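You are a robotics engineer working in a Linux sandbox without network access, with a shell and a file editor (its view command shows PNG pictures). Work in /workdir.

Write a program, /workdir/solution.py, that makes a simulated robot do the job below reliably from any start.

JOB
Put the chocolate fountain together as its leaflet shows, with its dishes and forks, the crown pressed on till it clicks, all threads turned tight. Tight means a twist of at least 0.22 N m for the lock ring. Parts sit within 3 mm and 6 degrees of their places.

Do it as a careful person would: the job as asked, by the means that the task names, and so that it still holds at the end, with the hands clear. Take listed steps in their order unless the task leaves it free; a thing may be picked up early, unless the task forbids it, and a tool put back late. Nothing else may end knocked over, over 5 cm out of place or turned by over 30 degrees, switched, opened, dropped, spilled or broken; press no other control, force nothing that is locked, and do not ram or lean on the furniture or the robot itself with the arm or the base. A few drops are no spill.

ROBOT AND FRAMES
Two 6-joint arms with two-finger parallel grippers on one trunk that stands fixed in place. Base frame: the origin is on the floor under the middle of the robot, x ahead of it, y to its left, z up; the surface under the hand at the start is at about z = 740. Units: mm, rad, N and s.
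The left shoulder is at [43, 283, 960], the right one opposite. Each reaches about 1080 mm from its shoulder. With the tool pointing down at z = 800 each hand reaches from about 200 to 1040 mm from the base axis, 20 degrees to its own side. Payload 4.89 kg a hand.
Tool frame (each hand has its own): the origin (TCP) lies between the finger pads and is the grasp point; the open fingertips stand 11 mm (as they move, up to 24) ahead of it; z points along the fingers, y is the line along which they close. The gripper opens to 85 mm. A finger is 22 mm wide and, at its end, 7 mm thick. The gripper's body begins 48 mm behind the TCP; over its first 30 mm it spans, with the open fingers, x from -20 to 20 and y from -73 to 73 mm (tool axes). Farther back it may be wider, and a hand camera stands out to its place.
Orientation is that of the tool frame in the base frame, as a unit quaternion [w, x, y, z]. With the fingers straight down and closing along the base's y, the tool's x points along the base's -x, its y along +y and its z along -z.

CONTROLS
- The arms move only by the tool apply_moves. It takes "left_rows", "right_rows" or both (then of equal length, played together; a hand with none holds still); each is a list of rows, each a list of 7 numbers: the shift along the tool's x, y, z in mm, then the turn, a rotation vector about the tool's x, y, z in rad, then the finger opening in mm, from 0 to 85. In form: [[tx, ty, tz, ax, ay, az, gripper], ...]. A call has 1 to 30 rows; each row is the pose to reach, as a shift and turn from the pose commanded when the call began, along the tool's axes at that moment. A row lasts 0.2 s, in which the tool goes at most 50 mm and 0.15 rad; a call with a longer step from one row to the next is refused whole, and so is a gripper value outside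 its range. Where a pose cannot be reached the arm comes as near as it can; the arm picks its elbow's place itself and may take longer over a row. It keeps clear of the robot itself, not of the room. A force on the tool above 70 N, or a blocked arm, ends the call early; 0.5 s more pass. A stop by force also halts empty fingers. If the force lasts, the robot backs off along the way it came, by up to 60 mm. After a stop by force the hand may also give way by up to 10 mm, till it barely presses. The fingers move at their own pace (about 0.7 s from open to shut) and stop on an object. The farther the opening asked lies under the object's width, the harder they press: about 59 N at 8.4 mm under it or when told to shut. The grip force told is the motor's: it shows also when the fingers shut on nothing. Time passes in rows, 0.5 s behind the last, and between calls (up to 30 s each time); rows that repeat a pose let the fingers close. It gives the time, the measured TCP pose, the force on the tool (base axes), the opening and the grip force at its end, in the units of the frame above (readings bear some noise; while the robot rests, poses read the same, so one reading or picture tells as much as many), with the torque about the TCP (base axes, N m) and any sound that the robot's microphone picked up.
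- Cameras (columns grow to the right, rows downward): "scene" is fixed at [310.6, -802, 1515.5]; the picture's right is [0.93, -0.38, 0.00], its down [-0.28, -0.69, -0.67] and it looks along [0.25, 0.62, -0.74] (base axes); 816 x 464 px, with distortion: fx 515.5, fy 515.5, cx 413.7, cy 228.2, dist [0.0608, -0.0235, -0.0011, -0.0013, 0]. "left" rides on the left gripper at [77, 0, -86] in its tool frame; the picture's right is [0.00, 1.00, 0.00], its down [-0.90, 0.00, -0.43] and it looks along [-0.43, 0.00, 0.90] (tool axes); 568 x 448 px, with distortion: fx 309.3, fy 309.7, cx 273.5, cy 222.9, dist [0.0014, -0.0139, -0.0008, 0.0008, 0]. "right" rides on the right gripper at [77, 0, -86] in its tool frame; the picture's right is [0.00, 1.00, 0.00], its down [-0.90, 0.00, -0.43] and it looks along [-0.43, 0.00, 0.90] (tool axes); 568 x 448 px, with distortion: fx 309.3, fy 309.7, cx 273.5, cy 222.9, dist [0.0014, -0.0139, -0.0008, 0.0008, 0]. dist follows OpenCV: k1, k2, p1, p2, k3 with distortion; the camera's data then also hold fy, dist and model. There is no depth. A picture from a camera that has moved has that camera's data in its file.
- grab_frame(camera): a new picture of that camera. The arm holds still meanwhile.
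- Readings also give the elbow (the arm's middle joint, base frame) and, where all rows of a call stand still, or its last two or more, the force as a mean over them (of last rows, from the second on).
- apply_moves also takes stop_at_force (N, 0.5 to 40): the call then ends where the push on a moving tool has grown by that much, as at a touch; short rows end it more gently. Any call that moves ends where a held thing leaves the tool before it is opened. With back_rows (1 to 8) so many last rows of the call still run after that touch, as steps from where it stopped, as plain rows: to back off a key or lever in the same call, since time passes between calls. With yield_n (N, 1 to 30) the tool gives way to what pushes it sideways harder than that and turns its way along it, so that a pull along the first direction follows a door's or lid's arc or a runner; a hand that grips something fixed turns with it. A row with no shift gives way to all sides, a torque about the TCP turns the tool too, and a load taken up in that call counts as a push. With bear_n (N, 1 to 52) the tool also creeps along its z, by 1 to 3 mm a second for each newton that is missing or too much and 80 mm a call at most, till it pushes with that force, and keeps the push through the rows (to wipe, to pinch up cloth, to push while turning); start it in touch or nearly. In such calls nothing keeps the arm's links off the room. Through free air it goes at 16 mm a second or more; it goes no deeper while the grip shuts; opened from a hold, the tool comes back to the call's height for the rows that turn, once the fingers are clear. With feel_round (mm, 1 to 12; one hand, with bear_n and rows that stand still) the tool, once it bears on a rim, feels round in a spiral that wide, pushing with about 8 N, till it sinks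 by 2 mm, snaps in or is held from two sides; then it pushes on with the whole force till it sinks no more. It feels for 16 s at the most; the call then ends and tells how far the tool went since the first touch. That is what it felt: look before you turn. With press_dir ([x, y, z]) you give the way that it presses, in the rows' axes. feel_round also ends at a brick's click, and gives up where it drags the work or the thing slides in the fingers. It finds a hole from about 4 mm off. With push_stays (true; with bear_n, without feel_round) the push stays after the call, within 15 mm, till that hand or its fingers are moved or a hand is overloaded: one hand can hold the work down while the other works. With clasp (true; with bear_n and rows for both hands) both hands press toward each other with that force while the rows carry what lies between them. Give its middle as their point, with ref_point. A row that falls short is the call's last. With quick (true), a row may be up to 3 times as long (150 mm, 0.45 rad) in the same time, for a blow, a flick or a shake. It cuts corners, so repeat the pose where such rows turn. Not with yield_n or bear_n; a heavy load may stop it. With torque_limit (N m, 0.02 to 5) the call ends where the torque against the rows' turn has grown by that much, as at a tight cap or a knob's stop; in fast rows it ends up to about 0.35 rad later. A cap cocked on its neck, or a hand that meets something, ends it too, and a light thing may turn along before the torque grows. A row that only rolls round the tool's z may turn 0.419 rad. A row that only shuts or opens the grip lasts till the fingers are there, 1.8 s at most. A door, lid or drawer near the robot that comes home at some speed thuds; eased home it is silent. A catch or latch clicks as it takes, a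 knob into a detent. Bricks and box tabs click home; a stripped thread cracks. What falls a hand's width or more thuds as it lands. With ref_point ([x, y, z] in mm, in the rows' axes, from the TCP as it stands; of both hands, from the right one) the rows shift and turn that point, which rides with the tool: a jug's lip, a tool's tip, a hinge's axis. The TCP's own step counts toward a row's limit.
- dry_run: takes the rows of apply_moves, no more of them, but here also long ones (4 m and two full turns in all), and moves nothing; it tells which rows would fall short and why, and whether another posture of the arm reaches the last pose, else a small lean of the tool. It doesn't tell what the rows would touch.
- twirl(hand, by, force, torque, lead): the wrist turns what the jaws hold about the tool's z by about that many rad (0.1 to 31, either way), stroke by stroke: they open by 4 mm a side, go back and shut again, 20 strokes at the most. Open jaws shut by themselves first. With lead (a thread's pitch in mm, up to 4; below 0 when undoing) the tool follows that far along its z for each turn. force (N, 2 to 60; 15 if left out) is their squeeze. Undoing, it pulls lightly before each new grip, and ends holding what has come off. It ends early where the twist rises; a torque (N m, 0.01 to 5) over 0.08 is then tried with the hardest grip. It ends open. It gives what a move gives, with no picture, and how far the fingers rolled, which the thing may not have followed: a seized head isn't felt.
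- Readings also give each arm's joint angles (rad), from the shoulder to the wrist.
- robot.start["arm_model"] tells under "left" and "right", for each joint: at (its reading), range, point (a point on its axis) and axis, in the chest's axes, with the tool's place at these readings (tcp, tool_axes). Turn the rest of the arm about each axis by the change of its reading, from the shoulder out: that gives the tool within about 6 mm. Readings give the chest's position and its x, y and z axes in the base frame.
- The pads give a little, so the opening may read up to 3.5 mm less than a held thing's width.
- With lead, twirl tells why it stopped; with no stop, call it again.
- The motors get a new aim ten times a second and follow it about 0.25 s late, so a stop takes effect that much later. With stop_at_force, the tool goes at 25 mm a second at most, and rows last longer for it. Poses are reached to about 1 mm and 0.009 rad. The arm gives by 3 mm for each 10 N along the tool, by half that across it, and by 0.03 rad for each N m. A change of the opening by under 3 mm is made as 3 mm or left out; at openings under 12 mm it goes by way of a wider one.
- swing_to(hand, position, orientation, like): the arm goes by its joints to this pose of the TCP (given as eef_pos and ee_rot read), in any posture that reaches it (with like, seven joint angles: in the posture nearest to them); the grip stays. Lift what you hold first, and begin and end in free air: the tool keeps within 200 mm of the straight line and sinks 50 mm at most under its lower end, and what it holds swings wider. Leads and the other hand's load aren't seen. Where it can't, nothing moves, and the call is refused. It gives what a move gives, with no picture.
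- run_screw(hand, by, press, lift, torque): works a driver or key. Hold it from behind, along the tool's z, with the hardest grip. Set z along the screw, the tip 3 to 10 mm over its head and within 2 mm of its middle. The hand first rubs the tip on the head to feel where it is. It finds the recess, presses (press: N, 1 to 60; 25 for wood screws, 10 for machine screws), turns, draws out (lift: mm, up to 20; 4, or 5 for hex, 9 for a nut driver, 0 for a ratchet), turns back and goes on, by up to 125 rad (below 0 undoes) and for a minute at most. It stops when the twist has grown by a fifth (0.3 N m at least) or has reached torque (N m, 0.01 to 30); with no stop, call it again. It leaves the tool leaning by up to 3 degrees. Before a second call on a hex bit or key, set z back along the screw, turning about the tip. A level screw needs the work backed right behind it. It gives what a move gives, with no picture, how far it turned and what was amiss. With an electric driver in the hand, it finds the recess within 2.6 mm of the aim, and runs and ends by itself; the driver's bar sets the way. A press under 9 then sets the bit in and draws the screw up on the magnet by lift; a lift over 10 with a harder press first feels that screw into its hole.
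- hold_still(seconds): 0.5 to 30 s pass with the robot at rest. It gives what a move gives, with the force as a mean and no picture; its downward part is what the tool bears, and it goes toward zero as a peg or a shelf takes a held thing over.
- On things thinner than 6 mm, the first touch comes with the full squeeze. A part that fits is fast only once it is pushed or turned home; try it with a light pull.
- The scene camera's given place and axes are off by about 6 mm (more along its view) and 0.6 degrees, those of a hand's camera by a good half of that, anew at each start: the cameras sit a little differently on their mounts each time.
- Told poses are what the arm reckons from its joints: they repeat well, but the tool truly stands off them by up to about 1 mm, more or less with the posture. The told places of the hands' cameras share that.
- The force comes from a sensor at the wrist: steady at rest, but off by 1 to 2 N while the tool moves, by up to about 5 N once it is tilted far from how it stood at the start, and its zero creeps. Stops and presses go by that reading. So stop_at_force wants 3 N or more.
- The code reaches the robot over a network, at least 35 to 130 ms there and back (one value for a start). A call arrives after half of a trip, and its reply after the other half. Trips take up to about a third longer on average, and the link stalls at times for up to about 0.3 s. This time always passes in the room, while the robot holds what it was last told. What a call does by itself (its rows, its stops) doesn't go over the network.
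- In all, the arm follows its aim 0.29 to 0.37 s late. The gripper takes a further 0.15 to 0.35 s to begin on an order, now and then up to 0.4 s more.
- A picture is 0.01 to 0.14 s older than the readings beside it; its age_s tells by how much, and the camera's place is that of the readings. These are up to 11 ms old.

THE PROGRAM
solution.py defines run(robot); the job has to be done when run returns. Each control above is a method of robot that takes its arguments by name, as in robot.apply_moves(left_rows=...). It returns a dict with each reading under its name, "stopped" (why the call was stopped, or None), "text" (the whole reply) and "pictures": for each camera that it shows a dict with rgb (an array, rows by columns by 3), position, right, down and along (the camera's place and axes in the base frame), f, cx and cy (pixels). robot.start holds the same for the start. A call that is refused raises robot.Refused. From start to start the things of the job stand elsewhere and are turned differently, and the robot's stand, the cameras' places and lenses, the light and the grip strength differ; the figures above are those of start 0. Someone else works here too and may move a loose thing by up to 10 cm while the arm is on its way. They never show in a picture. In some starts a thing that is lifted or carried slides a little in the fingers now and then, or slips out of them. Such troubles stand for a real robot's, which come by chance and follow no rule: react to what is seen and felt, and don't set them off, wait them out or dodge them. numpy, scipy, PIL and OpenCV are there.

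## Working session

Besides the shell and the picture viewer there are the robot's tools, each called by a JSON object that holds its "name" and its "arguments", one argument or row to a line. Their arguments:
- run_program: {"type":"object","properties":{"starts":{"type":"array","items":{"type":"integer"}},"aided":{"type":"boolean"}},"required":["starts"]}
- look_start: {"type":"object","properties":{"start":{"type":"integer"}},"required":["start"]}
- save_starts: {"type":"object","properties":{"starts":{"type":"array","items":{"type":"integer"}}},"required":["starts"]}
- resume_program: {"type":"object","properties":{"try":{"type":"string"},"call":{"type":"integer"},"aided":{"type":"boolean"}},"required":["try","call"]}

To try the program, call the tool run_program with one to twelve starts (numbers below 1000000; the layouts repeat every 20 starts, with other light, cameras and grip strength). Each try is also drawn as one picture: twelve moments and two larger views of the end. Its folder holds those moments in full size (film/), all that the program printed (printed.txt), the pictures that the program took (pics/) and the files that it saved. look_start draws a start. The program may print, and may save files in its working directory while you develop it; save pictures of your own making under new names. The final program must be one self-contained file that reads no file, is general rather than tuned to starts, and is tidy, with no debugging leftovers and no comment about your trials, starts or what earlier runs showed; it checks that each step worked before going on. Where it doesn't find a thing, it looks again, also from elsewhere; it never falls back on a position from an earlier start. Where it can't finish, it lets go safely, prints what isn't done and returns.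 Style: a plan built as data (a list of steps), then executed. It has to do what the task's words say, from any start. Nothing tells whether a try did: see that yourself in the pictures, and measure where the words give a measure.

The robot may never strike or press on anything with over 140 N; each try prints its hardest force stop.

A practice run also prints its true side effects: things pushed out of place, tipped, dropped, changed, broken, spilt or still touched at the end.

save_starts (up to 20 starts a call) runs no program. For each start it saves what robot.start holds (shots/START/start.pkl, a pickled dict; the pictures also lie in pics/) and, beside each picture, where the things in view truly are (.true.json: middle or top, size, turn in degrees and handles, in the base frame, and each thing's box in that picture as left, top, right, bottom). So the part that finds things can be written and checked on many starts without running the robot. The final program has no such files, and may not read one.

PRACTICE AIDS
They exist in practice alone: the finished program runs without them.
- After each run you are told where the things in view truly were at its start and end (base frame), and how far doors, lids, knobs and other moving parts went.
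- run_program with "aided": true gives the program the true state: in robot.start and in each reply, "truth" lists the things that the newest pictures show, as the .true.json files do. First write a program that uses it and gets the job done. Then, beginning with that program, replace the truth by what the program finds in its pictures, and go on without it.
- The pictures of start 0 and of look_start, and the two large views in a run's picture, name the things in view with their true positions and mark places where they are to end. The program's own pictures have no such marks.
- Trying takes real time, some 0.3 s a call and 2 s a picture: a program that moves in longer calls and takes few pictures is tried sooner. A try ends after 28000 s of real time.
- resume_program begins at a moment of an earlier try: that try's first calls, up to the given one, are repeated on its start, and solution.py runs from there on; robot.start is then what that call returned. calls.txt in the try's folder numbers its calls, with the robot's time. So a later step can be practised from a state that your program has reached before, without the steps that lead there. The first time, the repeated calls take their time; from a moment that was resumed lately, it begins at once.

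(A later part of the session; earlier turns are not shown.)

```bash
cd /workdir; cat src/a_geometry.py src/b_shapes.py
```

```text
"""Puts the chocolate fountain together as its leaflet shows.

The parts are found by matching models of their edges to the pictures of the hand cameras, which
are first calibrated on the fountain's base. Grasps and paths are chosen by reach and clearance.
The job itself is the list PLAN at the end of the file. Units: mm, rad, N.
"""
import itertools
from dataclasses import dataclass

import cv2
import numpy as np
from scipy.spatial import cKDTree
from scipy.spatial.transform import Rotation

TABLE = 740.0
UP = np.array([0.0, 0.0, 1.0])
FAR = 40.0  # distances are only told apart up to this


# ---------------------------------------------------------------- geometry

def turn(vector):
    return Rotation.from_rotvec(vector).as_matrix()


def turn_vector(matrix):
    return Rotation.from_matrix(matrix).as_rotvec()


def length(vectors):
    return np.linalg.norm(vectors, axis=-1)


def unit(vectors):
    return vectors / (length(vectors)[..., None] + 1e-12)


def wrap(angle):
    return (angle + np.pi) % (2 * np.pi) - np.pi


def attitude(yaw, pitch=0.0, roll=0.0):
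    """Tool axes with the fingers down, then leant toward the heading yaw by pitch."""
    return turn(UP * yaw) @ turn([roll, -pitch, 0]) @ np.diag([-1.0, 1.0, -1.0])


class Pose:
    """A frame: its origin p and its axes as the columns of R."""

    def __init__(self, p=(0, 0, 0), R=None):
        self.p = np.array(p, float)
        self.R = np.eye(3) if R is None else R

    def __matmul__(self, other):
        return Pose(self.outer(other.p), self.R @ other.R)

    def __add__(self, shift):
        return Pose(self.p + shift, self.R)

    def __sub__(self, shift):
        return Pose(self.p - shift, self.R)

    @property
    def axis(self):
        return self.R[:, 2]

    @property
    def lean(self):
        return np.arccos(np.clip(self.R[2, 2], -1, 1))

    def inverse(self):
        return Pose(-self.R.T @ self.p, self.R.T)

    def outer(self, points):
        return np.asarray(points) @ self.R.T + self.p

    def inner(self, points):
        return (np.asarray(points) - self.p) @ self.R


def outline(radius, core=(0, 0), spacing=3.0):
    """Points round a rounded rectangle (a circle if core is nil), with their outward normals."""
    count = int(np.ceil(max(radius, 5) * np.pi / 2 / spacing))
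    angles = (np.arange(4 * count) + 0.5) * np.pi / 2 / count
    normals = [np.c_[np.cos(angles), np.sin(angles)]]
    centres = [np.sign(normals[0]) * core]
    for across, side in itertools.product((0, 1), (-1, 1)):
        count = int(2 * core[1 - across] / spacing)
        normal, along = np.eye(2)[across] * side, np.eye(2)[1 - across]
        steps = ((np.arange(count) + 0.5) * 2 / max(count, 1) - 1)[:, None]
        normals.append(np.tile(normal, (count, 1)))
        centres.append((normal + along * steps) * core)
    return np.vstack(centres) + radius * np.vstack(normals), np.vstack(normals)


def rim(radius, z, at=(0, 0), core=(0, 0), spacing=3.0):
    """A level edge, as rows of point and tangent."""
    points, normals = outline(radius, core, spacing)
    ones = np.ones(len(points))
    return np.c_[points + at, z * ones, -normals[:, 1], normals[:, 0], 0 * ones]


def line(start, end, spacing=3.0):
    """A straight edge, as rows of point and tangent."""
    start, span = np.array(start, float), np.subtract(end, start, dtype=float)
    count = int(np.ceil(length(span) / spacing))
    points = start + span * (np.arange(count)[:, None] + 0.5) / count
    return np.c_[points, np.tile(unit(span), (count, 1))]


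class Solid:
    """An anticlockwise profile [(r, z), ...] swept round the z axis or round a rectangle."""

    CELL = 0.25

    def __init__(self, profile, at=(0, 0), core=(0, 0)):
        self.at, self.core = np.array(at, float), np.array(core, float)
        self.starts = np.array(profile, float)
        self.spans = np.roll(self.starts, -1, 0) - self.starts
        self.normals = unit(self.spans[:, ::-1] * [1, -1])
        self.low = self.starts[:, 1].min() - FAR
        self.table = self._distance_table()
        self.edges, self.faces = self._mesh()

    def _surface(self):
        """Indices of the profile's sides, less the one that lies on the axis."""
        return np.flatnonzero((self.starts[:, 0] > 0) | (self.spans[:, 0] != 0))

    def _distance_table(self):
        r_end, z_end = self.starts.max(0) + FAR
        grid = np.stack(np.meshgrid(np.arange(0, r_end, self.CELL),
                                    np.arange(self.low, z_end, self.CELL), indexing='ij'), -1)
        distance, inside = np.full(grid.shape[:2], FAR), np.zeros(grid.shape[:2], bool)
        for i in self._surface():
            offset, span = grid - self.starts[i], self.spans[i]
            share = np.clip(offset @ span / (span @ span), 0, 1)
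            distance = np.minimum(distance, length(offset - share[..., None] * span))
            if span[1]:
                level = (offset[..., 1] + 1e-6) / span[1]
                inside ^= (level >= 0) & (level < 1) & (offset[..., 0] < level * span[0])
        return np.where(inside, -distance, distance).astype(np.float32)

    def _mesh(self):
        """Edges that may form the silhouette, and the normals of the faces on their two sides."""
        def raised(directions, normal):
            return np.c_[directions * normal[0], np.full(len(directions), normal[1])]

        angles = (np.arange(64) + 0.5) * np.pi / 32
        before, here, after = (np.c_[np.cos(angles + a), np.sin(angles + a)]
                               for a in (-np.pi / 64, 0, np.pi / 64))
        edges, faces = [], []
        for i in self._surface():
            (r, z), normal = self.starts[i], self.normals[i]
            if r > 0:
                outward = outline(r, self.core)[1]
                edges.append(rim(r, z, self.at, self.core))
                faces.append(np.c_[raised(outward, self.normals[i - 1]), raised(outward, normal)])
            if normal[0]:
                for r, z, dr, dz in line(self.starts[i], self.starts[i] + self.spans[i]):
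                    xy = self.at + np.sign(here) * self.core + r * here
                    edges.append(np.c_[xy, np.full(64, z), raised(here, (dr, dz))])
                    faces.append(np.c_[raised(before, normal), raised(after, normal)])
        return np.vstack(edges), np.vstack(faces)

    def silhouette(self, eye):
        sight = eye - self.edges[:, :3]
        first = np.einsum('ij,ij->i', self.faces[:, :3], sight)
        second = np.einsum('ij,ij->i', self.faces[:, 3:], sight)
        return self.edges[first * second < 0]

    def distance(self, points):
        xy = np.maximum(np.abs(points[..., :2] - self.at) - self.core, 0)
        rows = np.hypot(xy[..., 0], xy[..., 1]) / self.CELL + 0.5
        columns = (points[..., 2] - self.low) / self.CELL + 0.5
        return self.table[np.minimum(rows, len(self.table) - 1).astype(int),
                          np.clip(columns, 0, self.table.shape[1] - 1).astype(int)]


class Flight:
    """The auger's right-handed screw blade."""

    def __init__(self, radius, lead, low, high, thickness):
        self.radius, self.lead, self.low, self.high = radius, lead, low, high
        self.thickness = thickness
        angles = np.arange(0, (high - low) / lead * 2 * np.pi, 0.27)
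        rise = lead / (2 * np.pi)
        points = np.c_[radius * np.cos(angles), radius * np.sin(angles), low + rise * angles]
        self.edges = np.c_[points, unit(np.gradient(points, axis=0))]

    def silhouette(self, eye):
        return self.edges

    def distance(self, points):
        x, y, z = np.moveaxis(points, -1, 0)
        phase = wrap((z - self.low) / self.lead * 2 * np.pi - np.arctan2(y, x))
        return np.max([np.abs(phase) * self.lead / (2 * np.pi) - self.thickness / 2,
                       np.hypot(x, y) - self.radius, self.low - z, z - self.high], 0)


class Wedge:
    """The leaflet, leaning back along x from its foot, with the room that its stand takes."""

    def __init__(self, width, height, slope, depth):
        self.width, self.depth = width, depth
        self.rise = np.array([np.cos(slope), 0, np.sin(slope)])
        self.top = height * self.rise
        side = np.array([0, width / 2, 0])
        corners = [-side, side, side + self.top, self.top - side]
        self.edges = np.vstack([line(corners[i - 1], corners[i], 10) for i in range(4)])

    def silhouette(self, eye):
        return self.edges

    def distance(self, points):
        x, y, z = np.moveaxis(points, -1, 0)
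        return np.max([z * self.rise[0] - x * self.rise[2], np.abs(y) - self.width / 2,
                       z - self.top[2], x - self.depth], 0)


class Shape:
    """What a thing looks like: solids, further edges on them, and spots of a telling tint.

    The mark is a spot near which its tint always shows; it rules out most places at a glance.
    """

    def __init__(self, solids, edges, mark, spots=()):
        self.solids, self.mark, self.spots = solids, mark, spots
        self.edges = np.vstack([np.zeros((0, 6)), *edges])
        self.hull = np.vstack([solid.edges[:, :3] for solid in solids])
        self.radius = length(self.hull[:, :2]).max()
        self.height = self.hull[:, 2].max()
        self.middle = UP * self.height / 2
        self.reach = length(self.hull - self.middle).max()
        self._sketches = {}

    def distance(self, points):
        return np.min([solid.distance(points) for solid in self.solids], 0)

    def edges_from(self, eye):
        """The edges that an eye at this place sees, in the shape's own frame."""
        edges = np.vstack([self.edges] + [solid.silhouette(eye) for solid in self.solids])
        edges = edges[length(np.cross(edges[:, 3:], unit(eye - edges[:, :3]))) > 0.3]
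        return edges[unhidden(edges[:, :3], eye, self.distance)]

    def sketch_from(self, eye):
        """A few of those edges, remembered for each rough direction of view."""
        key = tuple(np.round(unit(eye - self.middle) * 7).astype(int))
        if key not in self._sketches:
            edges = self.edges_from(self.middle + unit(np.array(key, float)) * max(400, 4 * self.radius))
            self._sketches[key] = edges[np.linspace(0, len(edges) - 1, 90).astype(int)] \
                if len(edges) > 90 else edges
        return self._sketches[key]


def unhidden(points, eye, distance):
    """Which points have a free line of sight to the eye."""
    rays, ends = unit(eye - points), np.minimum(length(eye - points), 300)
    travelled, free = np.ones(len(points)), np.ones(len(points), bool)
    active = np.arange(len(points))
    for _ in range(40):
        if not len(active):
            break
        gap = distance(points[active] + rays[active] * travelled[active, None])
        free[active[gap < -0.4]] = False
        travelled[active] += np.maximum(gap, 1.0)
        active = active[(gap >= -0.4) & (travelled[active] < ends[active])]
    return free


@dataclass(eq=False)
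class Thing:
    """A shape at a pose."""
    shape: Shape
    pose: Pose
    source: object = None

    @property
    def middle(self):
        return self.pose.outer(self.shape.middle)

    def distance(self, points):
        local = self.pose.inner(points)
        result = np.full(local.shape[:-1], FAR)
        near = (np.abs(local - self.shape.middle)
                < np.array([self.shape.radius, self.shape.radius, self.shape.middle[2]]) + FAR).all(-1)
        result[near] = self.shape.distance(local[near])
        return result


def distance_to(things, points):
    return np.min([np.full(points.shape[:-1], FAR)] + [thing.distance(points) for thing in things], 0)


# ---------------------------------------------------------------- the things of the job

class Part(Shape):
    """A kind of loose part, with its axis along z and its foot at z = 0.

    width: what lies between the pads that hold it; band: the heights that the pads may cover;
    tilts: the leans of its axis in which it can rest on the table, the usual one first.
    """

    def __init__(self, name, count, width, band, tilts, *looks):
        super().__init__(*looks)
        self.name, self.count, self.width, self.band, self.tilts = name, count, width, band, tilts
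        self.round = not any(isinstance(solid, Flight) for solid in self.solids)

    def rests(self, tilts):
        """Poses on a table at z = 0, with the mark over the origin."""
        for tilt in tilts:
            tipped = turn([0, tilt, 0])
            origin = -tipped @ self.mark[1] * [1, 1, 0] - UP * (self.hull @ tipped[2]).min()
            headings = int(20 + self.height * 0.7) if 0.1 < tilt < 3 else 1
            spins = 1 if self.round else 10 if headings == 1 else 3
            for heading, spin in itertools.product(circle(headings), circle(spins)):
                yield Pose(R=turn(UP * heading)) @ Pose(origin, tipped @ turn(UP * spin))


def circle(count):
    return np.arange(count) * 2 * np.pi / count


def post(radius, low, high):
    return [(0, low), (radius, low), (radius, high), (0, high)]


def ring_of(tint, radius, z):
    return [(tint, (radius * np.cos(a), radius * np.sin(a), z)) for a in circle(4)]


def tier(name, dome, inner):
    """A dome, given from its edge inward, with a collar 12 mm high on top."""
    outer, foot = dome[-1]
    top = foot + 12
    under = [(r - 2.5, max(z - 2.5, 0)) for r, z in reversed(dome[:-2])]
    solid = Solid(dome + [(outer, top), (inner, top), (inner, foot - 2)] + under)
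    return Part(name, 1, 2 * outer, (foot + 2, top), [0], [solid],
                [rim(*dome[0]), rim(outer, top), rim(inner, top)], ('busy', (0, 0, top)))


WELLS = [(-83, -68.2), (83, -68.2)]
HOLES = [(-94, 80), (-94, 38), (94, 80), (94, 38)]
HOLDERS = [(-93.9, 59), (93.9, 59)]

BASE = Shape(
    [Solid(post(31.5, 2.4, 22.9), core=(86, 70)),
     Solid([(0, 23), (66, 23), (63.1, 58.3), (58, 62), (0, 62)]),
     Solid(post(14.9, 62, 92.8)),
     Solid(post(3.2, 93, 106.5)),
     *(Solid(post(11.6, 23, 83.1), at, (0, 23.1)) for at in HOLDERS)],
    [*(rim(22.9, 22.3, at) for at in WELLS),
     *(rim(11.6, z, at, (0, 23.1)) for at in HOLDERS for z in (23, 83.1))],
    ('red', (*HOLDERS[0], 80)),
    [*(('red', (*at, 80)) for at in 2 * HOLDERS), *ring_of('dark', 92, 23)])
LEAFLET = Shape(
    [Wedge(420, 297, np.radians(60), 240)], [], ('white', (5, 0, 8)),
    [('white', (s / 2, y, s * 0.866)) for s in (6, 100, 200, 290) for y in (0, -204, 204)])
DISH = Part(
    'dish', 2, 56, (14, 35), [0, np.pi / 2],
    [Solid([(0, 0), (22, 0), (22, 8), (27.6, 12), (28, 35), (24.7, 35), (24.7, 14), (19, 10), (0, 10)])],
    [rim(28, 35), rim(24.7, 35)], ('busy', (0, 0, 35)))
BASIN = Part(
    'basin', 1, 3.2, (13, 31), [0],
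    [Solid([(15.7, 0), (63, 0), (76.5, 31.5), (73, 31.5), (61.3, 3), (15.7, 3)])],
    [rim(76.5, 31.5), rim(72.2, 30.3), rim(61.3, 3.3), rim(15.7, 3)], ('busy', (0, 0, 3)))
RING = Part(
    'lock ring', 1, 51, (3, 14), [0],
    [Solid([(16.3, 0), (25.7, 0.5), (25.5, 13.4), (15.2, 13.4), (15, 1.3)])], [rim(15.2, 13.4)],
    ('dark', (0, 0, 7)), ring_of('dark', 20, 14))
AUGER = Part(
    'auger', 1, 21.6, (78, 106), [0, np.pi / 2],
    [Solid([(0, 0), (10.7, 0), (10.7, 15.3), (4, 15.3), (4, 114), (0, 114)]), Flight(11, 16, 19, 105, 2)],
    [rim(10.7, 15.3)], ('busy', (0, 0, 60)), [('grey', (0, 0, z)) for z in (8, 30, 50, 70)])
TOWER = Part(
    'tower', 1, 29.6, (104, 131), [0, 1.66],
    [Solid([(19, 0), (22.8, 0), (22.8, 40), (19.8, 40), (19.8, 70.5), (17.1, 70.5), (17.1, 100),
            (14.9, 100), (14.8, 131.7), (11.4, 131.7), (11.4, 30)])],
    [rim(22.8, 40), rim(19.8, 70.5), rim(17.1, 100), rim(14.8, 131.7), rim(11.4, 131.7)],
    ('busy', (0, 0, 120)))
LARGE_TIER = tier('large tier', [(56.9, 0), (50, 8.5), (40, 17), (30, 21.5), (23.7, 22)], 19.9)
MEDIUM_TIER = tier('medium tier', [(46.9, 0), (41, 7.5), (33, 15), (25, 19.5), (21.1, 20)], 17.2)
SMALL_TIER = tier('small tier', [(37, 0), (33, 6.5), (27, 13.5), (21.5, 17.5), (18.8, 18)], 14.9)
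CROWN = Part(
    'crown', 1, 47.6, (12, 32), [0, 1.39],
    [Solid([(15, 0), (19.5, 0), (19.5, 18.6), (23.7, 24.8), (21.1, 24.8), (11.8, 15), (11.8, 10), (15, 10)])],
    [rim(23.7, 24.8), rim(11.8, 15)], ('red', (0, 0, 20)), ring_of('red', 18, 21))
FORK = Part(
    'fork', 4, 12.4, (94, 114), [np.pi / 2],
    [Solid([(0, 0), (1.3, 18), (1.3, 41), (3, 47), (3, 56), (6.3, 56), (6.3, 129.5), (4.8, 132), (0, 132)])],
    [rim(6.3, 56, spacing=1), rim(4.8, 132, spacing=1)],
    ('orange', (0, 0, 94)),
    [*(('orange', (0, 0, z)) for z in (60, 82, 106, 128)), *(('gleam', (0, 0, z)) for z in (10, 30, 50)),
     *(('grey', spot) for spot in ((0, -16, 94), (0, 16, 94), (0, 0, 143)))])
PARTS = [DISH, BASIN, RING, AUGER, TOWER, LARGE_TIER, MEDIUM_TIER, SMALL_TIER, CROWN, FORK]
```

```bash
cd /workdir; cat src/c_vision.py
```

```text
# ---------------------------------------------------------------- the gripper

def fingertip(opening):
    """How far the fingertips stand ahead of the TCP."""
    return np.interp(opening, [0, 13, 30, 45, 56, 70, 85], [24, 24.3, 23.7, 21.6, 19.8, 16.4, 11])


def gripper_boxes(opening):
    """The fingers' links and the palm in the tool frame, each as a centre pose and half sizes."""
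    y, z = opening / 2, fingertip(opening)
    knuckle = np.interp(opening, [0, 85], [56, 66])
    links = [((y + 3.75, z - 38), (y + 3.75, z), 11, 3.75),
             ((y + 10, z - 38), (y + 9, z - 14), 9, 4.5),
             ((y + 28, z - 54), (y + 9, z - 31), 13.5, 7),
             ((12.7, -77), (y + 11, z - 40), 19.5, 6.5),
             ((knuckle, -92), (y + 25, z - 45), 13.5, 6.5),
             ((15, -100), (15, -49), 18, 15)]
    boxes = []
    for (start, end, width, thickness), side in itertools.product(links, (-1, 1)):
        start, end = np.array([[0, side * start[0], start[1]], [0, side * end[0], end[1]]])
        along = unit(end - start)
        boxes.append((Pose((start + end) / 2, np.c_[[1, 0, 0], np.cross(along, [1, 0, 0]), along]),
                      np.array([width, thickness, length(end - start) / 2])))
    return boxes


# ---------------------------------------------------------------- seeing

def ramp(values, low, high):
    return np.clip((values - low) / (high - low), 0, 1)


def blur(image, sigma):
    return cv2.GaussianBlur(image, (0, 0), sigma)


def told_pose(picture):
    axes = np.array([picture['right'], picture['down'], picture['along']], float).T
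    return Pose(picture['position'], turn(turn_vector(axes)))


class Mount:
    """How a camera is told to sit on its tool, and how it truly sits in that told frame."""

    def __init__(self, told):
        self.told, self.pose = told, Pose()


class View:
    """One picture of a hand camera, made ready for matching."""

    def __init__(self, picture, opening, mount):
        self.told, self.mount = told_pose(picture), mount
        self.tool = self.told @ mount.told.inverse()
        self.focus = np.array([picture['f'], picture.get('fy', picture['f'])], float)
        self.centre = np.array([picture['cx'], picture['cy']], float)
        self.size = np.array(picture['rgb'].shape[1::-1])
        matrix = np.r_[np.c_[np.diag(self.focus), self.centre], [UP]]
        maps = cv2.initUndistortRectifyMap(matrix, np.array(picture.get('dist', [0.0] * 5), float), None,
                                           matrix, tuple(map(int, self.size)), cv2.CV_32FC1)
        rgb = cv2.remap(np.asarray(picture['rgb'], np.float32), *maps, cv2.INTER_CUBIC,
                        borderMode=cv2.BORDER_REPLICATE).clip(0, 255)
        self.rgb = rgb.astype(np.uint8) if _D['keep'] or _D['n'] > 15 else None  #dev
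        image = blur(rgb, 0.7)
        self.image = (image * 64).astype(np.int16)
        self.free_depth = self._hand_depth(opening)
        self.noise, self.fields = self._edge_fields(image)
        self.tints = self._tints(image)

    @property
    def camera(self):
        return self.told @ self.mount.pose

    def _hand_depth(self, opening):
        """For each pixel, how far the camera sees before its own hand is in the way."""
        u, v = np.meshgrid(np.arange(1.5, self.size[0], 4), np.arange(1.5, self.size[1], 4))
        camera = self.tool.inverse() @ self.camera
        rays = np.dstack([(np.dstack([u, v]) - self.centre) / self.focus, np.ones_like(u)]) @ camera.R.T
        depth = np.full(u.shape, np.inf)
        for box, half in gripper_boxes(opening):
            ends = np.sort([(side * (half + 1) - box.inner(camera.p)) / (rays @ box.R + 1e-9)
                            for side in (-1, 1)], 0)
            enter, leave = ends[0].max(-1), ends[1].min(-1)
            depth = np.where((enter < leave) & (enter > 0), np.minimum(depth, enter), depth)
        depth = cv2.erode(np.minimum(depth, 1e4).astype(np.int16), np.ones((3, 3)))
        depth = cv2.resize(depth, tuple(map(int, self.size)), interpolation=cv2.INTER_NEAREST)
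        depth[:3] = depth[-3:] = depth[:, :3] = depth[:, -3:] = 0
        return depth

    def _edge_fields(self, image):
        """The grain, and at three blurs each pixel's edge strength (up to 127) along twice its normal's angle."""
        gain = 60 / (blur(image, 2.5) + 25)
        dx, dy = (cv2.Sobel(image, cv2.CV_32F, *order, scale=1 / 8) * gain for order in ((1, 0), (0, 1)))
        energy = (dx * dx + dy * dy).mean(2)
        noise = max(np.sqrt(np.percentile(energy[self.free_depth > 500], 30)), 0.25)
        scale = cv2.dilate(energy, np.ones((3, 3))) + 0.1 * blur(energy, 3) + (2 * noise + 0.9) ** 2
        doubled = np.dstack([(dx * dx - dy * dy).mean(2), 2 * (dx * dy).mean(2)]) / scale[..., None]
        fields = [np.round(127 * blur(doubled, sigma)).astype(np.int8) for sigma in (0.5, 1.2, 3.0)]
        return noise, [field.reshape(-1, 2).T.copy() for field in fields]

    def _tints(self, image):
        """For each tint, how far (up to 255) each pixel has it."""
        red, green, blue = np.moveaxis(np.log(image + 8), -1, 0)
        grey = (np.abs(red - green) < 0.2) & (np.abs(green - blue) < 0.25) & (self.free_depth > 500)
        grey &= green > np.percentile(green, 20)
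        warm, yellow, light = (a - (np.median(a[grey]) if grey.any() else 0)
                               for a in (red - green, green - blue, green))
        colour, ridge = np.hypot(warm, yellow), cv2.morphologyEx(light, cv2.MORPH_TOPHAT, np.ones((13, 13)))
        return {name: (tint * 255).astype(np.uint8) for name, tint in {
            'red': ramp(warm, 0.3, 0.55) * ramp(yellow - 0.45 * warm, 0.12, -0.02),
            'orange': ramp(warm, 0.25, 0.45) * ramp(yellow, 0.15, 0.3),
            'dark': ramp(light, -0.35, -0.65) * ramp(warm, 0.45, 0.25),
            'white': ramp(cv2.dilate(light, np.ones((5, 5))), 0.0, 0.25) * ramp(colour, 0.3, 0.2),
            'gleam': cv2.dilate(ramp(ridge, 0.08, 0.2), np.ones((3, 3))),
            'grey': ramp(colour, 0.4, 0.25),
            'busy': np.hypot(*self.fields[1]).reshape(light.shape) > 38,
        }.items()}

    def _rays(self, points):
        """For points of the base frame: their pixels' columns and rows, and their depths."""
        camera = self.camera
        x, y, z = camera.R.T @ points.reshape(-1, 3).T - (camera.p @ camera.R)[:, None]
        z = np.maximum(z, 1.0)
        return [row.reshape(points.shape[:-1]) for row in
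                (x / z * self.focus[0] + self.centre[0], y / z * self.focus[1] + self.centre[1], z)]

    def project(self, points):
        return np.stack(self._rays(points)[:2], -1)

    def locate(self, points):
        """Flat pixel indices of points, and which of them the camera can see."""
        u, v, depth = self._rays(points)
        width, height = self.size
        index = (v + 0.5).clip(0, height - 1).astype(int) * width + (u + 0.5).clip(0, width - 1).astype(int)
        return index, (depth > 20) & (depth < self.free_depth.take(index))

    def tangents(self, points, directions):
        return unit(self.project(points + directions * 0.1) - self.project(points))

    def agreement(self, points, tangents, level):
        """How well the picture shows an edge along each tangent (-1 to 1), and where it can tell."""
        index, seen = self.locate(points)
        u, v = np.moveaxis(tangents, -1, 0)
        first, second = (field.take(index) for field in self.fields[level])
        return (first * ((v * v - u * u) / 127) - second * (2 * u * v / 127)) * seen, seen

    def edges_of(self, thing, covers=()):
        """Points and directions of a thing's edges that are in sight, and their share of all."""
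        eye = self.camera.p
        if not self.locate(thing.pose.outer(thing.shape.hull[::9]))[1].any():
            return np.zeros((0, 3)), np.zeros((0, 3)), 0.0
        edges = thing.shape.edges_from(thing.pose.inner(eye))
        points, directions = thing.pose.outer(edges[:, :3]), edges[:, 3:] @ thing.pose.R.T
        seen = self.locate(points)[1]
        sight = thing.middle + np.outer(np.linspace(0, 1, 30), eye - thing.middle)
        covers = [cover for cover in covers if cover is not thing
                  and length(sight - cover.middle).min() < cover.shape.reach + thing.shape.reach]
        if covers:
            seen[seen] = unhidden(points[seen], eye, lambda p: distance_to(covers, p))
        return points[seen], directions[seen], seen.mean()

    def nearest_edges(self, pixels, tangents, reach):
        """Offsets across each tangent to the likeliest edge within reach, and whether there is one."""
        normals = tangents[:, ::-1] * [-1, 1]
        steps = np.arange(-reach - 1, reach + 1.01, 0.25)
        across = pixels[:, None] + normals[:, None] * steps[:, None]
        profile = np.mean([cv2.remap(self.image, (across + tangents[:, None] * side).astype(np.float32), None,
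                                     cv2.INTER_LINEAR, borderMode=cv2.BORDER_REPLICATE)
                           for side in (-1.5, 0, 1.5)], 0)
        profile *= 60 / (profile.mean(1, keepdims=True) + 25 * 64)
        slope, steps = length(profile[:, 4:] - profile[:, :-4]) / np.sqrt(3), steps[2:-2]
        inner, enough = slope[:, 1:-1], 1.5 * self.noise + 0.6
        merit = np.minimum(inner, 5 * enough) * (inner >= slope[:, 2:]) * (inner >= slope[:, :-2])
        best = (merit * np.exp(-0.5 * (steps[1:-1] / reach) ** 2)).argmax(1) + 1
        peak = slope[np.arange(len(best)), best]
        weights = np.maximum(slope - 0.6 * peak[:, None], 0) * (np.abs(steps - steps[best, None]) < 1.3)
        return normals, weights @ steps / (weights.sum(1) + 1e-9), merit.max(1) > enough


def match(thing, views, covers=()):
    """How well the pictures show the thing (about 0.5 and more if they do), and how much of it."""
    total = coverage = 0.0
    for view in views:
        points, directions, share = view.edges_of(thing, covers)
        if len(points):
            total += share * view.agreement(points, view.tangents(points, directions), 0)[0].mean()
            coverage += share
    return total / max(coverage, 1e-6), coverage


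def likeliest(motions, thing, view, covers=(), doubt=0.0):
    """The motions, sorted by how well the picture would show the thing's edges after each.

    Each millimetre that a motion shifts an edge counts against it by doubt.
    """
    points, directions, _ = view.edges_of(thing, covers)
    if not len(points):
        return [Pose()]
    points, directions = (rows[::len(rows) // 150 + 1] for rows in (points, directions))
    places, turns = np.array([m.p for m in motions]), np.array([m.R.T for m in motions])
    moved = places[:, None] + points @ turns
    support = view.agreement(moved, view.tangents(moved, directions @ turns), 1)[0].mean(1)
    return [motions[i] for i in np.argsort(doubt * length(moved - points).max(1) - support)]


def fit(things, views, spread, axes=np.eye(3), covers=(), reaches=(4, 3, 2, 1.5, 1.5), calibrate=False):
    """Moves things, as one body, till their edges lie on those in the pictures.

    spread tells how far they may be off: three shifts along the given axes and three turns about
    them. With calibrate, the cameras' mounts are fitted too.
    """
    mounts = list({id(view.mount): view.mount for view in views}.values()) if calibrate else []
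    spread = np.r_[spread, np.tile([2.5, 2.5, 2.5, 0.004, 0.004, 0.004], len(mounts))] + 1e-6
    moved = np.zeros(len(spread))
    for reach in reaches:
        pivot, rows, offsets = things[0].middle, [np.zeros((0, len(spread)))], [np.zeros(0)]
        for view, thing in itertools.product(views, things):
            points, directions, _ = view.edges_of(thing, [*covers, *things])
            if len(points) < 5:
                continue
            camera, pixels = view.camera, view.project(points)
            normals, offset, found = view.nearest_edges(pixels, view.tangents(points, directions), reach)
            local, scaled = camera.inner(points), normals * view.focus
            slopes = np.c_[scaled, -(scaled * local[:, :2]).sum(1) / local[:, 2]] / local[:, 2:]
            world, row = slopes @ camera.R.T, np.zeros((len(points), len(spread)))
            row[:, :6] = np.c_[world @ axes, np.cross(points - pivot, world) @ axes]
            if calibrate:
                first = 6 + 6 * mounts.index(view.mount)
                row[:, first:first + 6] = -np.c_[slopes, np.cross(local, slopes)]
            rows.append(row[found])
            offsets.append(offset[found])
        rows, offsets, step = np.vstack(rows), np.concatenate(offsets), np.zeros(len(spread))
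        for _ in range(4):
            weights = 0.5 / (1 + ((offsets - rows @ step) / (reach / 3)) ** 2)
            step = np.linalg.solve(rows.T @ (rows * weights[:, None]) + np.diag(spread ** -2),
                                   rows.T @ (offsets * weights) - moved / spread ** 2)
        moved += step
        motion = Pose(pivot + axes @ step[:3], turn(axes @ step[3:6])) @ Pose(-pivot)
        for thing in things:
            thing.pose = motion @ thing.pose
        for mount, change in zip(mounts, step[6:].reshape(-1, 6)):
            mount.pose = mount.pose @ Pose(change[:3], turn(change[3:]))


def tint_share(views, spots, pose, shifts=np.zeros((1, 3)), slack=0):
    """How far the pictures show the spots' tints, for the pose moved by each of the shifts."""
    total, count = np.full(len(shifts), 1e-3), np.full(len(shifts), 1e-3)
    for view, (name, spot) in itertools.product(views, spots):
        tint = cv2.dilate(view.tints[name], np.ones((slack, slack))) if slack else view.tints[name]
        index, seen = view.locate(pose.outer(spot) + shifts)
        total += tint.ravel()[index] / 255 * seen
        count += seen
    return total / count * ((count > 0.5) | (not spots))


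def merit(thing, views, covers=()):
    """How sure it is that the thing is there, by its edges, its tints and how much of it is seen."""
    quality, coverage = match(thing, views, covers)
    return quality * coverage / (coverage + 0.5) * tint_share(views, thing.shape.spots, thing.pose)[0]


def scan(shape, rests, views, low, high, taken=(), step=4.0, level=1, count=8):
    """Tries a shape in its resting poses all over a patch of the table; gives the likeliest."""
    x, y = np.meshgrid(np.arange(low[0], high[0], step), np.arange(low[1], high[1], step))
    grid = np.c_[x.ravel(), y.ravel(), np.full(x.size, TABLE)]
    trials, sieved = [], {}
    for rest in rests:
        mark = rest.outer(shape.mark[1])
        key = tuple(mark.round())
        if key not in sieved:
            places = grid[distance_to(taken, grid + mark) > 0]
            sieved[key] = places[tint_share(views, [shape.mark], rest, places, slack=27) > 0.6]
        tinted = tint_share(views, shape.spots, rest, sieved[key])
        places, tinted = sieved[key][tinted > 0.5], tinted[tinted > 0.5]
        cells = np.floor(places[:, :2] / 70) @ [1000, 1]
        for cell in np.unique(cells):
            here = places[cells == cell]
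            pose, shifts = rest + here.mean(0), here - here.mean(0)
            total, coverage = np.zeros(len(here)), np.full(len(here), 0.5)
            for view in views:
                if view.locate(pose.outer(shape.hull[::len(shape.hull) // 20]))[1].mean() > 0.1:
                    edges = shape.sketch_from(pose.inner(view.camera.p))
                    points = pose.outer(edges[:, :3])
                    tangents = view.tangents(points, edges[:, 3:] @ pose.R.T)
                    values, seen = view.agreement(points + shifts[:, None], tangents, level)
                    total += values.mean(1)
                    coverage += seen.mean(1)
            scores = total / coverage * tinted[cells == cell]
            trials += [(scores[i], pose + shifts[i]) for i in np.argsort(-scores)[:3]]
    things, apart = [], max(4 * step, shape.radius / 2)
    for _, pose in sorted(trials, key=lambda trial: -trial[0]):
        thing = Thing(shape, pose)
        if len(things) < count and all(length(thing.middle - other.middle) > apart for other in things):
            things.append(thing)
    return things


def settle(thing, views, covers, reaches):
    """Fits a thing that rests on the table."""
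    fit([thing], views, [10, 10, 0, 0, 0, 0.1 if 0.1 < thing.pose.lean < 3 else 1], covers=covers, reaches=reaches)


def search(shape, rests, views, low, high, known=(), step=4.0, count=6):
    """Things of this shape on a patch of the table, each with its merit, the surest first."""
    coarse = shape in (BASE, LEAFLET)
    found = []
    for thing in scan(shape, rests, views, low, high, known, step, 2 if coarse else 1, count):
        settle(thing, views, known, (8, 5, 3, 2) if coarse else (3, 3, 2, 1.5))
        if not any(overlap(thing, other) for other in known):
            found.append((merit(thing, views, known), thing))
    return sorted(found, key=lambda entry: -entry[0])


def overlap(thing, other):
    """Whether two things would take the same room on the table."""
    if thing.shape is LEAFLET or other.shape in (BASE, LEAFLET):
        return (other.distance(thing.pose.outer(thing.shape.hull[::7])) < -3).mean() > 0.03
    first, second = (t.pose.outer(np.outer(np.linspace(0.1, 0.9, 9), UP) * t.shape.height)[:, :2]
                     for t in (thing, other))
    return length(first[:, None] - second).min() < 0.6 * (thing.shape.radius + other.shape.radius)


class Cloud:
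    """An obstacle made of balls of one radius."""

    def __init__(self, centres, radius):
        self.tree, self.radius = cKDTree(np.vstack([centres, [[0, 0, -1e4]]])), radius

    def distance(self, points):
        reach = self.tree.query(points, distance_upper_bound=FAR + self.radius)[0]
        return np.minimum(reach - self.radius, FAR)


def colour_votes(views, points):
    """In how many of the pictures each point looks coloured, and in how many grey."""
    coloured, grey = np.zeros((2, *points.shape[:-1]))
    for view in views:
        index, seen = view.locate(points)
        tinted = cv2.erode(view.tints['grey'], np.ones((5, 5))).ravel()[index] < 128
        coloured += seen & tinted
        grey += seen & ~tinted
    return coloured, grey


def lattice(*axes):
    return np.stack(np.meshgrid(*axes, indexing='ij'), -1).astype(float)


def find_front(views):
    """The x from which on the grey table top is seen, and not the floor."""
    points = lattice(range(250, 450, 5), range(-400, 400, 20), [TABLE])
    coloured, grey = (votes.sum((1, 2)) for votes in colour_votes(views, points))
    return points[grey <= coloured, 0, 0, 0].max(initial=250) + 15


def find_clutter(views, known, low, high):
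    """Other things on the table: the room that looks coloured from every side and is no part."""
    cells = lattice(np.arange(low[0], high[0], 9), np.arange(low[1], high[1], 9), TABLE + np.arange(6, 160, 10))
    coloured, grey = colour_votes(views, cells)
    solid = (coloured >= 2) & (grey <= 0.2 * coloured)
    solid[solid] = distance_to(known, cells[solid]) > 14
    return Cloud(cells[np.logical_and.accumulate(solid, -1)], 6)
```

```bash
cd /workdir; cat src/d_arm.py; cat devtail.py; cat build.py
```

```text
# ---------------------------------------------------------------- the arms

class Setback(Exception):
    """Something went otherwise than planned; the step has to look anew (round place) and try again."""

    def __init__(self, message, place=None):
        super().__init__(message)
        self.place = place


class Impasse(Exception):
    """The job can't go on."""


def gripper_balls(opening):
    """The hand as balls (x, y, z, radius) in the tool frame, and how many of them are the pads."""
    groups = []
    for box, half in gripper_boxes(opening):
        radius = half.min()
        grid = [np.linspace(radius - h, h - radius, int(np.ceil((h - radius) / radius - 0.2)) + 1) for h in half]
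        centres = box.outer(list(itertools.product(*grid)))
        groups.append(np.c_[centres, np.full(len(centres), radius)])
    housing = [(0, 0, z, 42) for z in range(-120, -300, -30)]
    camera = [(82, 0, -97, 26), (50, 0, -105, 22), (-42, 0, -100, 24)]
    return np.vstack(groups + [housing, camera]), sum(map(len, groups[:4]))


def attitude_angles(R):
    """Yaw, pitch and roll of tool axes; the inverse of attitude."""
    flipped = R @ attitude(0)
    yaw = np.arctan2(flipped[1, 0] - flipped[0, 1], flipped[0, 0] + flipped[1, 1])
    swing = turn_vector(turn(-UP * yaw) @ flipped)
    return np.array([yaw, -swing[1], swing[0]])


def between(start, goal, step, twist=0.14):
    """Poses on the straight way from start (left out) to goal."""
    shift, swing = goal.p - start.p, turn_vector(goal.R @ start.R.T)
    count = max(1, int(np.ceil(max(length(shift) / step, length(swing) / twist))))
    return [Pose(start.p + shift * k / count, turn(swing * k / count) @ start.R) for k in range(1, count + 1)]


class Arm:
    """One arm with its gripper and camera."""

    def __init__(self, robot, side):
        self.robot, self.side, self.sign = robot, side, 1 if side == 'left' else -1
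        self.shoulder = np.array(robot.start['chest position']) + [60, 420 * self.sign, 0]
        self.home = Pose([420, 520 * self.sign, 1100], attitude(0))
        self.opening = 85.0
        self.held = None  # the Thing in the fingers, its pose in the tool frame
        self.clicked = False  # whether a snap was heard since the last grasp
        self.retreat = None  # the pose to go back to while the hand is among things
        self.read(robot.start)
        self.aim, self.readings = self.tool, 3
        self.mount = Mount(self.tool.inverse() @ told_pose(robot.start['pictures'][side]))

    def read(self, reply):
        w, x, y, z = reply[self.side + '_ee_rot']
        self.tool = Pose(reply[self.side + '_eef_pos'], Rotation.from_quat([x, y, z, w]).as_matrix())
        self.width = reply[self.side + '_width']

    def follow(self, reply, aim):
        """Keeps track of the commanded pose, from which the rows count; aim is None if it is unknown."""
        self.read(reply)
        known = aim is not None and length(self.tool.p - aim.p) < 3
        aim = aim or self.aim
        self.readings = self.readings + 1 if known else 1
        swing = turn_vector(self.tool.R @ aim.R.T)
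        share = 1 if length(swing) > 0.02 else min(1 / self.readings, 0.2)
        self.aim = Pose(aim.p + (self.tool.p - aim.p) / self.readings, turn(swing * share) @ aim.R)

    def play(self, poses, **options):
        """Moves through the poses; tells whether the call was stopped by a touch or by a slide."""
        for first in range(0, len(poses), 30):
            batch = poses[first:first + 30]
            steps = [self.aim.inverse() @ pose for pose in batch]
            rows = np.array([[*step.p, *turn_vector(step.R), self.opening] for step in steps])
            reply = self.robot.apply_moves(**{self.side + '_rows': rows.tolist()}, **options)
            self.follow(reply, None if reply['stopped'] or 'bear_n' in options else batch[-1])
            self.clicked |= 'snap' in reply['text']
            said(self, reply, options)  #dev
            if self.lost_load():
                raise Setback(f'the {self.held.shape.name} slipped out of the fingers', self.tool.p)
            if reply['stopped']:
                if not options and 'left the tool' not in reply['stopped']:
                    raise Setback(f'a move was stopped: {reply["stopped"]}', self.tool.p)
                return True
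        return False

    def lost_load(self):
        return self.held and self.width < self.held.shape.width - min(4, self.held.shape.width / 2)

    def glide(self, goal, step=20):
        if all(self.play(between(self.aim, goal, step)) for _ in range(4)):
            raise Setback('the arm keeps being stopped')

    def back_out(self, goal):
        """Leaves a narrow place for the open."""
        self.retreat = goal
        self.glide(goal, step=12)
        self.retreat = None

    def creep(self, goal, force=8):
        """Goes slowly toward goal, till it gets there or touches something."""
        return self.play(between(self.aim, goal, 4, 0.02), stop_at_force=force)

    def bear_down(self, force, **options):
        self.play([self.aim] * 3, bear_n=force, press_dir=(-UP @ self.aim.R).tolist(), **options)

    def set_fingers(self, opening):
        self.opening = float(np.clip(opening, 0, 85))
        self.play([self.aim] * 2)

    def look(self):
        reply = self.robot.grab_frame(camera=self.side)
        view = View(reply['pictures'][self.side], self.width, self.mount)
        note('TOOLDIFF', view.tool.p - self.tool.p) if length(view.tool.p - self.tool.p) > 1.2 else None  #dev
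        self.tool = view.tool
        shot(self, view, reply)  #dev
        return view

    def posture(self, places, axes):
        """For tool poses: the arm's spare reach, its last joint's angle, and balls round its links."""
        along = axes[:, :, 2]
        wrist = places - 242 * along
        out = wrist - self.shoulder
        heading = np.arctan2(out[:, 1], out[:, 0]) + self.sign * np.arcsin(134 / np.maximum(length(out[:, :2]), 135))
        side = np.c_[-np.sin(heading), np.cos(heading), 0 * heading]
        ahead = unit(np.cross(along, side))
        bend = wrist - 100 * ahead
        forearm_end = bend + 134 * self.sign * side
        span = forearm_end - self.shoulder
        stretch = np.clip(length(span), 100, 816)[:, None]
        part = (stretch ** 2 + 425 ** 2 - 392 ** 2) / (2 * stretch)
        elbow = self.shoulder + unit(span) * part + np.cross(unit(span), side) * np.sqrt(425 ** 2 - part ** 2)
        spare = np.min([812 - length(span), length(out[:, :2]) - 260, np.minimum(bend, wrist)[:, 0] - 90,
                        (0.92 - np.abs((along * side).sum(1))) * 400], 0)
        roll = np.arctan2((ahead * axes[:, :, 1]).sum(1), -(ahead * axes[:, :, 0]).sum(1))
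        links = [(bend - 25 * ahead, wrist, 4), (forearm_end + 25 * self.sign * side, bend, 5), (elbow, forearm_end, 10)]
        return spare, roll, np.concatenate([np.linspace(a, b, n, axis=1) for a, b, n in links], 1)

    def balls(self, poses, opening, load=None):
        """For tool poses: centres and radii of balls round hand, load and arm, pads first; and posture."""
        hand, pads = gripper_balls(opening)
        if load:
            hull = load.pose.outer(load.shape.hull[::max(1, len(load.shape.hull) // 150)])
            hand = np.vstack([hand, np.c_[hull, np.zeros(len(hull))]])
        places, axes = np.array([pose.p for pose in poses]), np.array([pose.R for pose in poses])
        spare, roll, links = self.posture(places, axes)
        centres = np.concatenate([places[:, None] + hand[:, :3] @ axes.transpose(0, 2, 1), links], 1)
        return centres, np.r_[hand[:, 3], np.full(links.shape[1], 47.0)], pads, spare, roll


# ---------------------------------------------------------------- choosing poses and ways

ROLL_LIMIT = 2.9
AMPLE = FAR - 12


class Plane:
    """Everything beyond a plane, as an obstacle: the table top or the wall."""

    def __init__(self, normal, offset):
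        self.normal, self.offset = np.array(normal, float), offset

    def distance(self, points):
        return points @ self.normal - self.offset


def gaps(obstacle, centres, radii):
    """The free room between each ball and an obstacle, up to AMPLE. Large balls are probed near their skin."""
    distance, large = obstacle.distance(centres), radii > 12
    probes = np.vstack([np.eye(3), -np.eye(3)]) * (radii[large] - 12)[:, None, None]
    room = np.where(distance < FAR - 1, distance - radii, AMPLE)
    skin = obstacle.distance(centres[..., large, None, :] + probes).min(-1) - 12
    room[..., large] = np.minimum(room[..., large], skin)
    return np.minimum(room, AMPLE)


def crowding(room, scale):
    """A cost that is 1 in touch and nil with ample room."""
    return np.exp(-room / scale) - np.exp(-AMPLE / scale)


def strain(arm, poses, rise, opening, obstacles, target=None, load=None):
    """How ill each pose, and the way straight down to it from rise above, suits the arm.

    Under 1 is easy; inf is out of reach or in collision. The pads may touch the target.
    """
    cost = np.zeros(len(poses))
    for lift in sorted({rise, *np.arange(0, rise, 30)}, reverse=True):
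        live = np.flatnonzero(np.isfinite(cost))
        if not len(live):
            break
        centres, radii, pads, spare, roll = arm.balls([poses[i] + UP * lift for i in live], opening, load)
        here = np.where((spare > 0) & (np.abs(roll) < ROLL_LIMIT), 2 * np.exp(-np.abs(spare) / 25)
                        + np.exp((np.abs(roll) - ROLL_LIMIT) * 4) + 0.03 * np.abs(roll), np.inf)
        able = np.isfinite(here)
        for obstacle in obstacles:
            room = gaps(obstacle, centres[able], radii)
            tips, rest = room[:, :pads].min(1), room[:, pads:].min(1)
            if obstacle is target:
                here[able] += 10 * crowding(rest, 2.5)
            elif isinstance(obstacle, Cloud):
                here[able] += 10 * crowding(np.minimum(tips, rest), 8)
            else:
                here[able] += np.where(rest > 1, 10 * crowding(rest, 7), np.inf)
                if not isinstance(obstacle, Plane):
                    here[able] += np.where(tips > 0, 5 * crowding(tips, 2.5), np.inf)
        cost[live] = np.maximum(cost[live], here)
    return cost


def route(start, goal, stops, swing):
    """Poses from start by way of the stops to goal; the tool turns between the first and last stop."""
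    places = np.array([start.p, *stops, goal.p])
    legs = length(np.diff(places[1:-1], axis=0)) + 1
    shares = np.r_[0, 0, np.cumsum(legs) / legs.sum(), 1]
    angles, poses = attitude_angles(start.R), []
    for a, b, low, high in zip(places, places[1:], shares, shares[1:]):
        count = int(np.ceil(max(length(b - a) / 35, np.abs(swing).sum() * (high - low) / 0.14)))
        poses += [Pose(a + (b - a) * k, attitude(*(angles + swing * (low + (high - low) * k))))
                  for k in np.arange(1, count + 1) / max(count, 1)]
    return poses or [goal]


def find_way(arm, goal, obstacles, margin=22):
    """The shortest of some simple ways to goal that keeps the margin, else the one with most room."""
    def room(poses):
        centres, radii, _, spare, roll = arm.balls(poses, arm.width, arm.held)
        if spare.min() < least_spare or np.abs(np.diff(roll)).max(initial=0) > 1:
            return np.full(len(obstacles), -np.inf)
        return np.array([gaps(obstacle, centres, radii).min() for obstacle in obstacles])

    start = arm.aim
    least_spare = min(0, arm.balls([start, goal], arm.width)[3].min() - 1)
    wanted = np.minimum(margin, np.minimum(room([start]), room([goal])) - 1.5)
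    short = attitude_angles(goal.R) - attitude_angles(start.R)
    short[0] = wrap(short[0])
    swings = [short, short - [np.copysign(2 * np.pi, short[0]), 0, 0]]
    ways = []
    for top in max(start.p[2], goal.p[2]) + np.array([0, 40, 80, 130, 190, 260]):
        for z0, z1 in itertools.product({start.p[2], top}, {goal.p[2], top}):
            first, last = np.r_[start.p[:2], z0], np.r_[goal.p[:2], z1]
            ways.append([first, last])
            ways += [[first, np.r_[(first + last)[:2] / 2 + 130 * np.array([np.cos(a), np.sin(a)]), top], last]
                     for a in circle(6)]
    ways.sort(key=lambda stops: length(np.diff([start.p, *stops, goal.p], axis=0)).sum() + 60 * len(stops))
    best = (-np.inf, None)
    for stops, swing in itertools.product(ways, swings):
        poses = route(start, goal, stops, swing)
        free = room([start] + poses)
        best = max(best, (free[free < wanted].min(initial=margin), poses), key=lambda entry: entry[0])
        if best[0] >= margin:
            break
    note('way', round(best[0], 1), len(best[1] or [])) if best[0] < 20 else None  #dev
    if best[0] < 4:
        raise Setback('there is no free way for the arm')
    return best[1]


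def pinch(point, yaw, pitch, depth, width):
    """The tool pose whose pads, shut to width, lie round a point and reach depth below it."""
    slope, side = np.tan(abs(pitch)) + 1e-6, 1 if pitch >= 0 else -1
    behind = depth * slope
    ahead = min(depth / slope, 22 / np.cos(pitch) - behind)
    corner = point - UP * depth - side * (ahead - behind) / 2 * np.array([np.cos(yaw), np.sin(yaw), 0])
    R = attitude(yaw, pitch)
    return Pose(corner - R @ [11 * side, 0, fingertip(width)], R)


def grips(thing):
    """Ways to take a part, as (cost, tool poses); the poses of a way differ by a turn about its axis."""
    part, pose = thing.shape, thing.pose
    low, high = part.band
    if pose.lean > 0.6:
        point, yaw = pose.outer(UP * (low + high) / 2), np.arctan2(pose.axis[1], pose.axis[0])
        depth = min(point[2] - TABLE - 1.2, 9)
        for pitch, flip in itertools.product((0.6, 0.785, 0.95), (0, 1)):
            tool = pinch(point, yaw + flip * np.pi, pitch if flip else -pitch, depth, part.width)
            yield 2 * abs(pitch - 0.785) + 2 * flip, [tool]
        return
    if part is BASIN:
        tools = []
        for side in (-1, 1):
            R = attitude(0, 0, -0.4 * side)
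            tools.append((0, Pose(np.array([0, 66 * side, low]) - R[:, 2] * fingertip(part.width), R)))
    else:
        tools = [(1.5 * abs(pitch) + 0.3 * (pitch < 0), pinch(UP * (low + high) / 2, 0, pitch, (high - low) / 2, part.width))
                 for pitch in (0, 0.25, 0.45, 0.6, 0.75, 0.9, 1.05, -0.3, -0.55, -0.75, -0.95)]
    upright = Pose(pose.p, righting(pose.axis).T)
    for cost, tool in tools:
        yield cost, [upright @ Pose(R=turn(UP * yaw)) @ tool for yaw in circle(24)]


def righting(axis):
    """The least turn that sets an axis upright."""
    return turn(unit(np.cross(axis, UP)) * np.arccos(np.clip(axis[2], -1, 1)))


def clamped(part, pose):
    """The pose in the tool frame into which the pads push a part as they shut on it."""
    if part is BASIN:
        return pose
    spot = UP * np.mean(part.band)
    R = turn(np.cross(pose.axis, unit(pose.axis * [1, 0, 1]))) @ pose.R
    return Pose(pose.outer(spot) * [1, 0, 1] - R @ spot, R)


def carrying(tool, load, place, spin=0.0):
    """The pose, turned by spin from the nearest to tool, that holds the load upright with its foot at place."""
    R = turn(UP * spin) @ righting(tool.R @ load.pose.axis) @ tool.R
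    return Pose(place - R @ load.pose.p, R)




# ======== development aids
import pickle, time as _time
np.set_printoptions(precision=1, suppress=True, linewidth=220, legacy='1.25')
_D = {'truth': None, 'n': 0, 'job': None, 'last': {}, 'clock': 0, 'log': [], 'save': True, 'keep': False}
_NAMES = {'dish': 'dip dish', 'basin': 'steel basin', 'auger': 'plastic auger', 'tower': 'steel tower', 'crown': 'fountain crown', 'fork': 'dipping fork'}
_print = print
def print(*a, **k):
    if _D['save']:
        with open('notes.txt', 'a') as f: _print(*a, file=f)
    if not _D['save'] or not str(a[0]).startswith(('   ', 'done')): _print(*a, **k)
def watch(job): _D['job'] = job
def said(arm, reply, options):
    _D['clock'] = reply['clock']
    extra = [l[:260] for l in reply['text'].split('\n') if l and not l.startswith(('left', 'right', 'chest', 'clock'))]
    extra = [e.replace("the commanded pose now lies on the row's line, as far along as the tool got", '') for e in extra]
    if extra: print('    said t=%.0f' % reply['clock'], arm.tool.p, 'w', arm.width, 'F', reply[arm.side + '_force'], extra)
def shot(arm, view, reply):
    _D['truth'] = reply.get('truth'); _D['n'] += 1; view.n = _D['n']
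    job = _D['job']
    _D['log'].append(dict(n=view.n, side=arm.side, tool=(arm.tool.p, arm.tool.R), width=arm.width, mount=(arm.mount.pose.p, arm.mount.pose.R), truth=_D['truth'],
        held=arm.held and (arm.held.shape.name, arm.held.pose.p, arm.held.pose.R), things=[(getattr(t.shape, 'name', 'base' if t.shape is BASE else 'leaflet'), t.pose.p, t.pose.R) for t in job.things]))
    pickle.dump(_D['log'], open('log.pkl', 'wb'))
    for thing in job.loose:
        t = _true(thing)
        if t and len([u for u in _D['truth'] if u['name'] == t['name']]) == thing.shape.count and length(thing.middle - t['centre']) > 6 and not getattr(thing, 'told', 0):
            thing.told = 1; print('    TRUTH elsewhere', t['name'], t['centre'], t['tilt'], 'believed', thing.middle, 'pic', view.n, 'tool', arm.tool.p)
def _true(thing):
    name = getattr(thing.shape, 'name', 'fountain base'); name = _NAMES.get(name, name)
    L = [t for t in _D['truth'] or [] if t['name'] == name]
    return min(L, key=lambda t: length(thing.middle - t['centre'])) if L else None
def note(*a, show=None, check=None):
    if check is not None and _true(check):
        t = _true(check); a += ('| err', check.middle - t['centre'], 'tilt', t['tilt'], round(np.degrees(check.pose.lean), 1))
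    if show and _D['save']:
        v, things = show; sc = 1.0; im = v.rgb.astype(np.uint8).copy()
        for k, t in enumerate(things):
            for p in v.project(v.edges_of(t, things)[0])[::3]: cv2.circle(im, tuple(np.round(p * 4).astype(int)), 2, (0, 255, 0) if k == 0 else (0, 160, 255), -1, cv2.LINE_AA, 2)
        cv2.imwrite('ov%03d_%s.jpg' % (v.n, a[0]), im[::-1, ::-1, ::-1]); a += ('#%d' % v.n,)
    print('   ', *a, flush=True)
import glob,sys
s=''.join(open(f).read() for f in sorted(glob.glob('/workdir/src/*.py')))
if 'final' in sys.argv: s=''.join(l for l in s.splitlines(True) if not l.rstrip().endswith('#dev'))
else: s+=open('/workdir/devtail.py').read()
open('/workdir/solution.py','w').write(s); compile(s,'solution.py','exec'); print(len(s.splitlines()),'lines')
```

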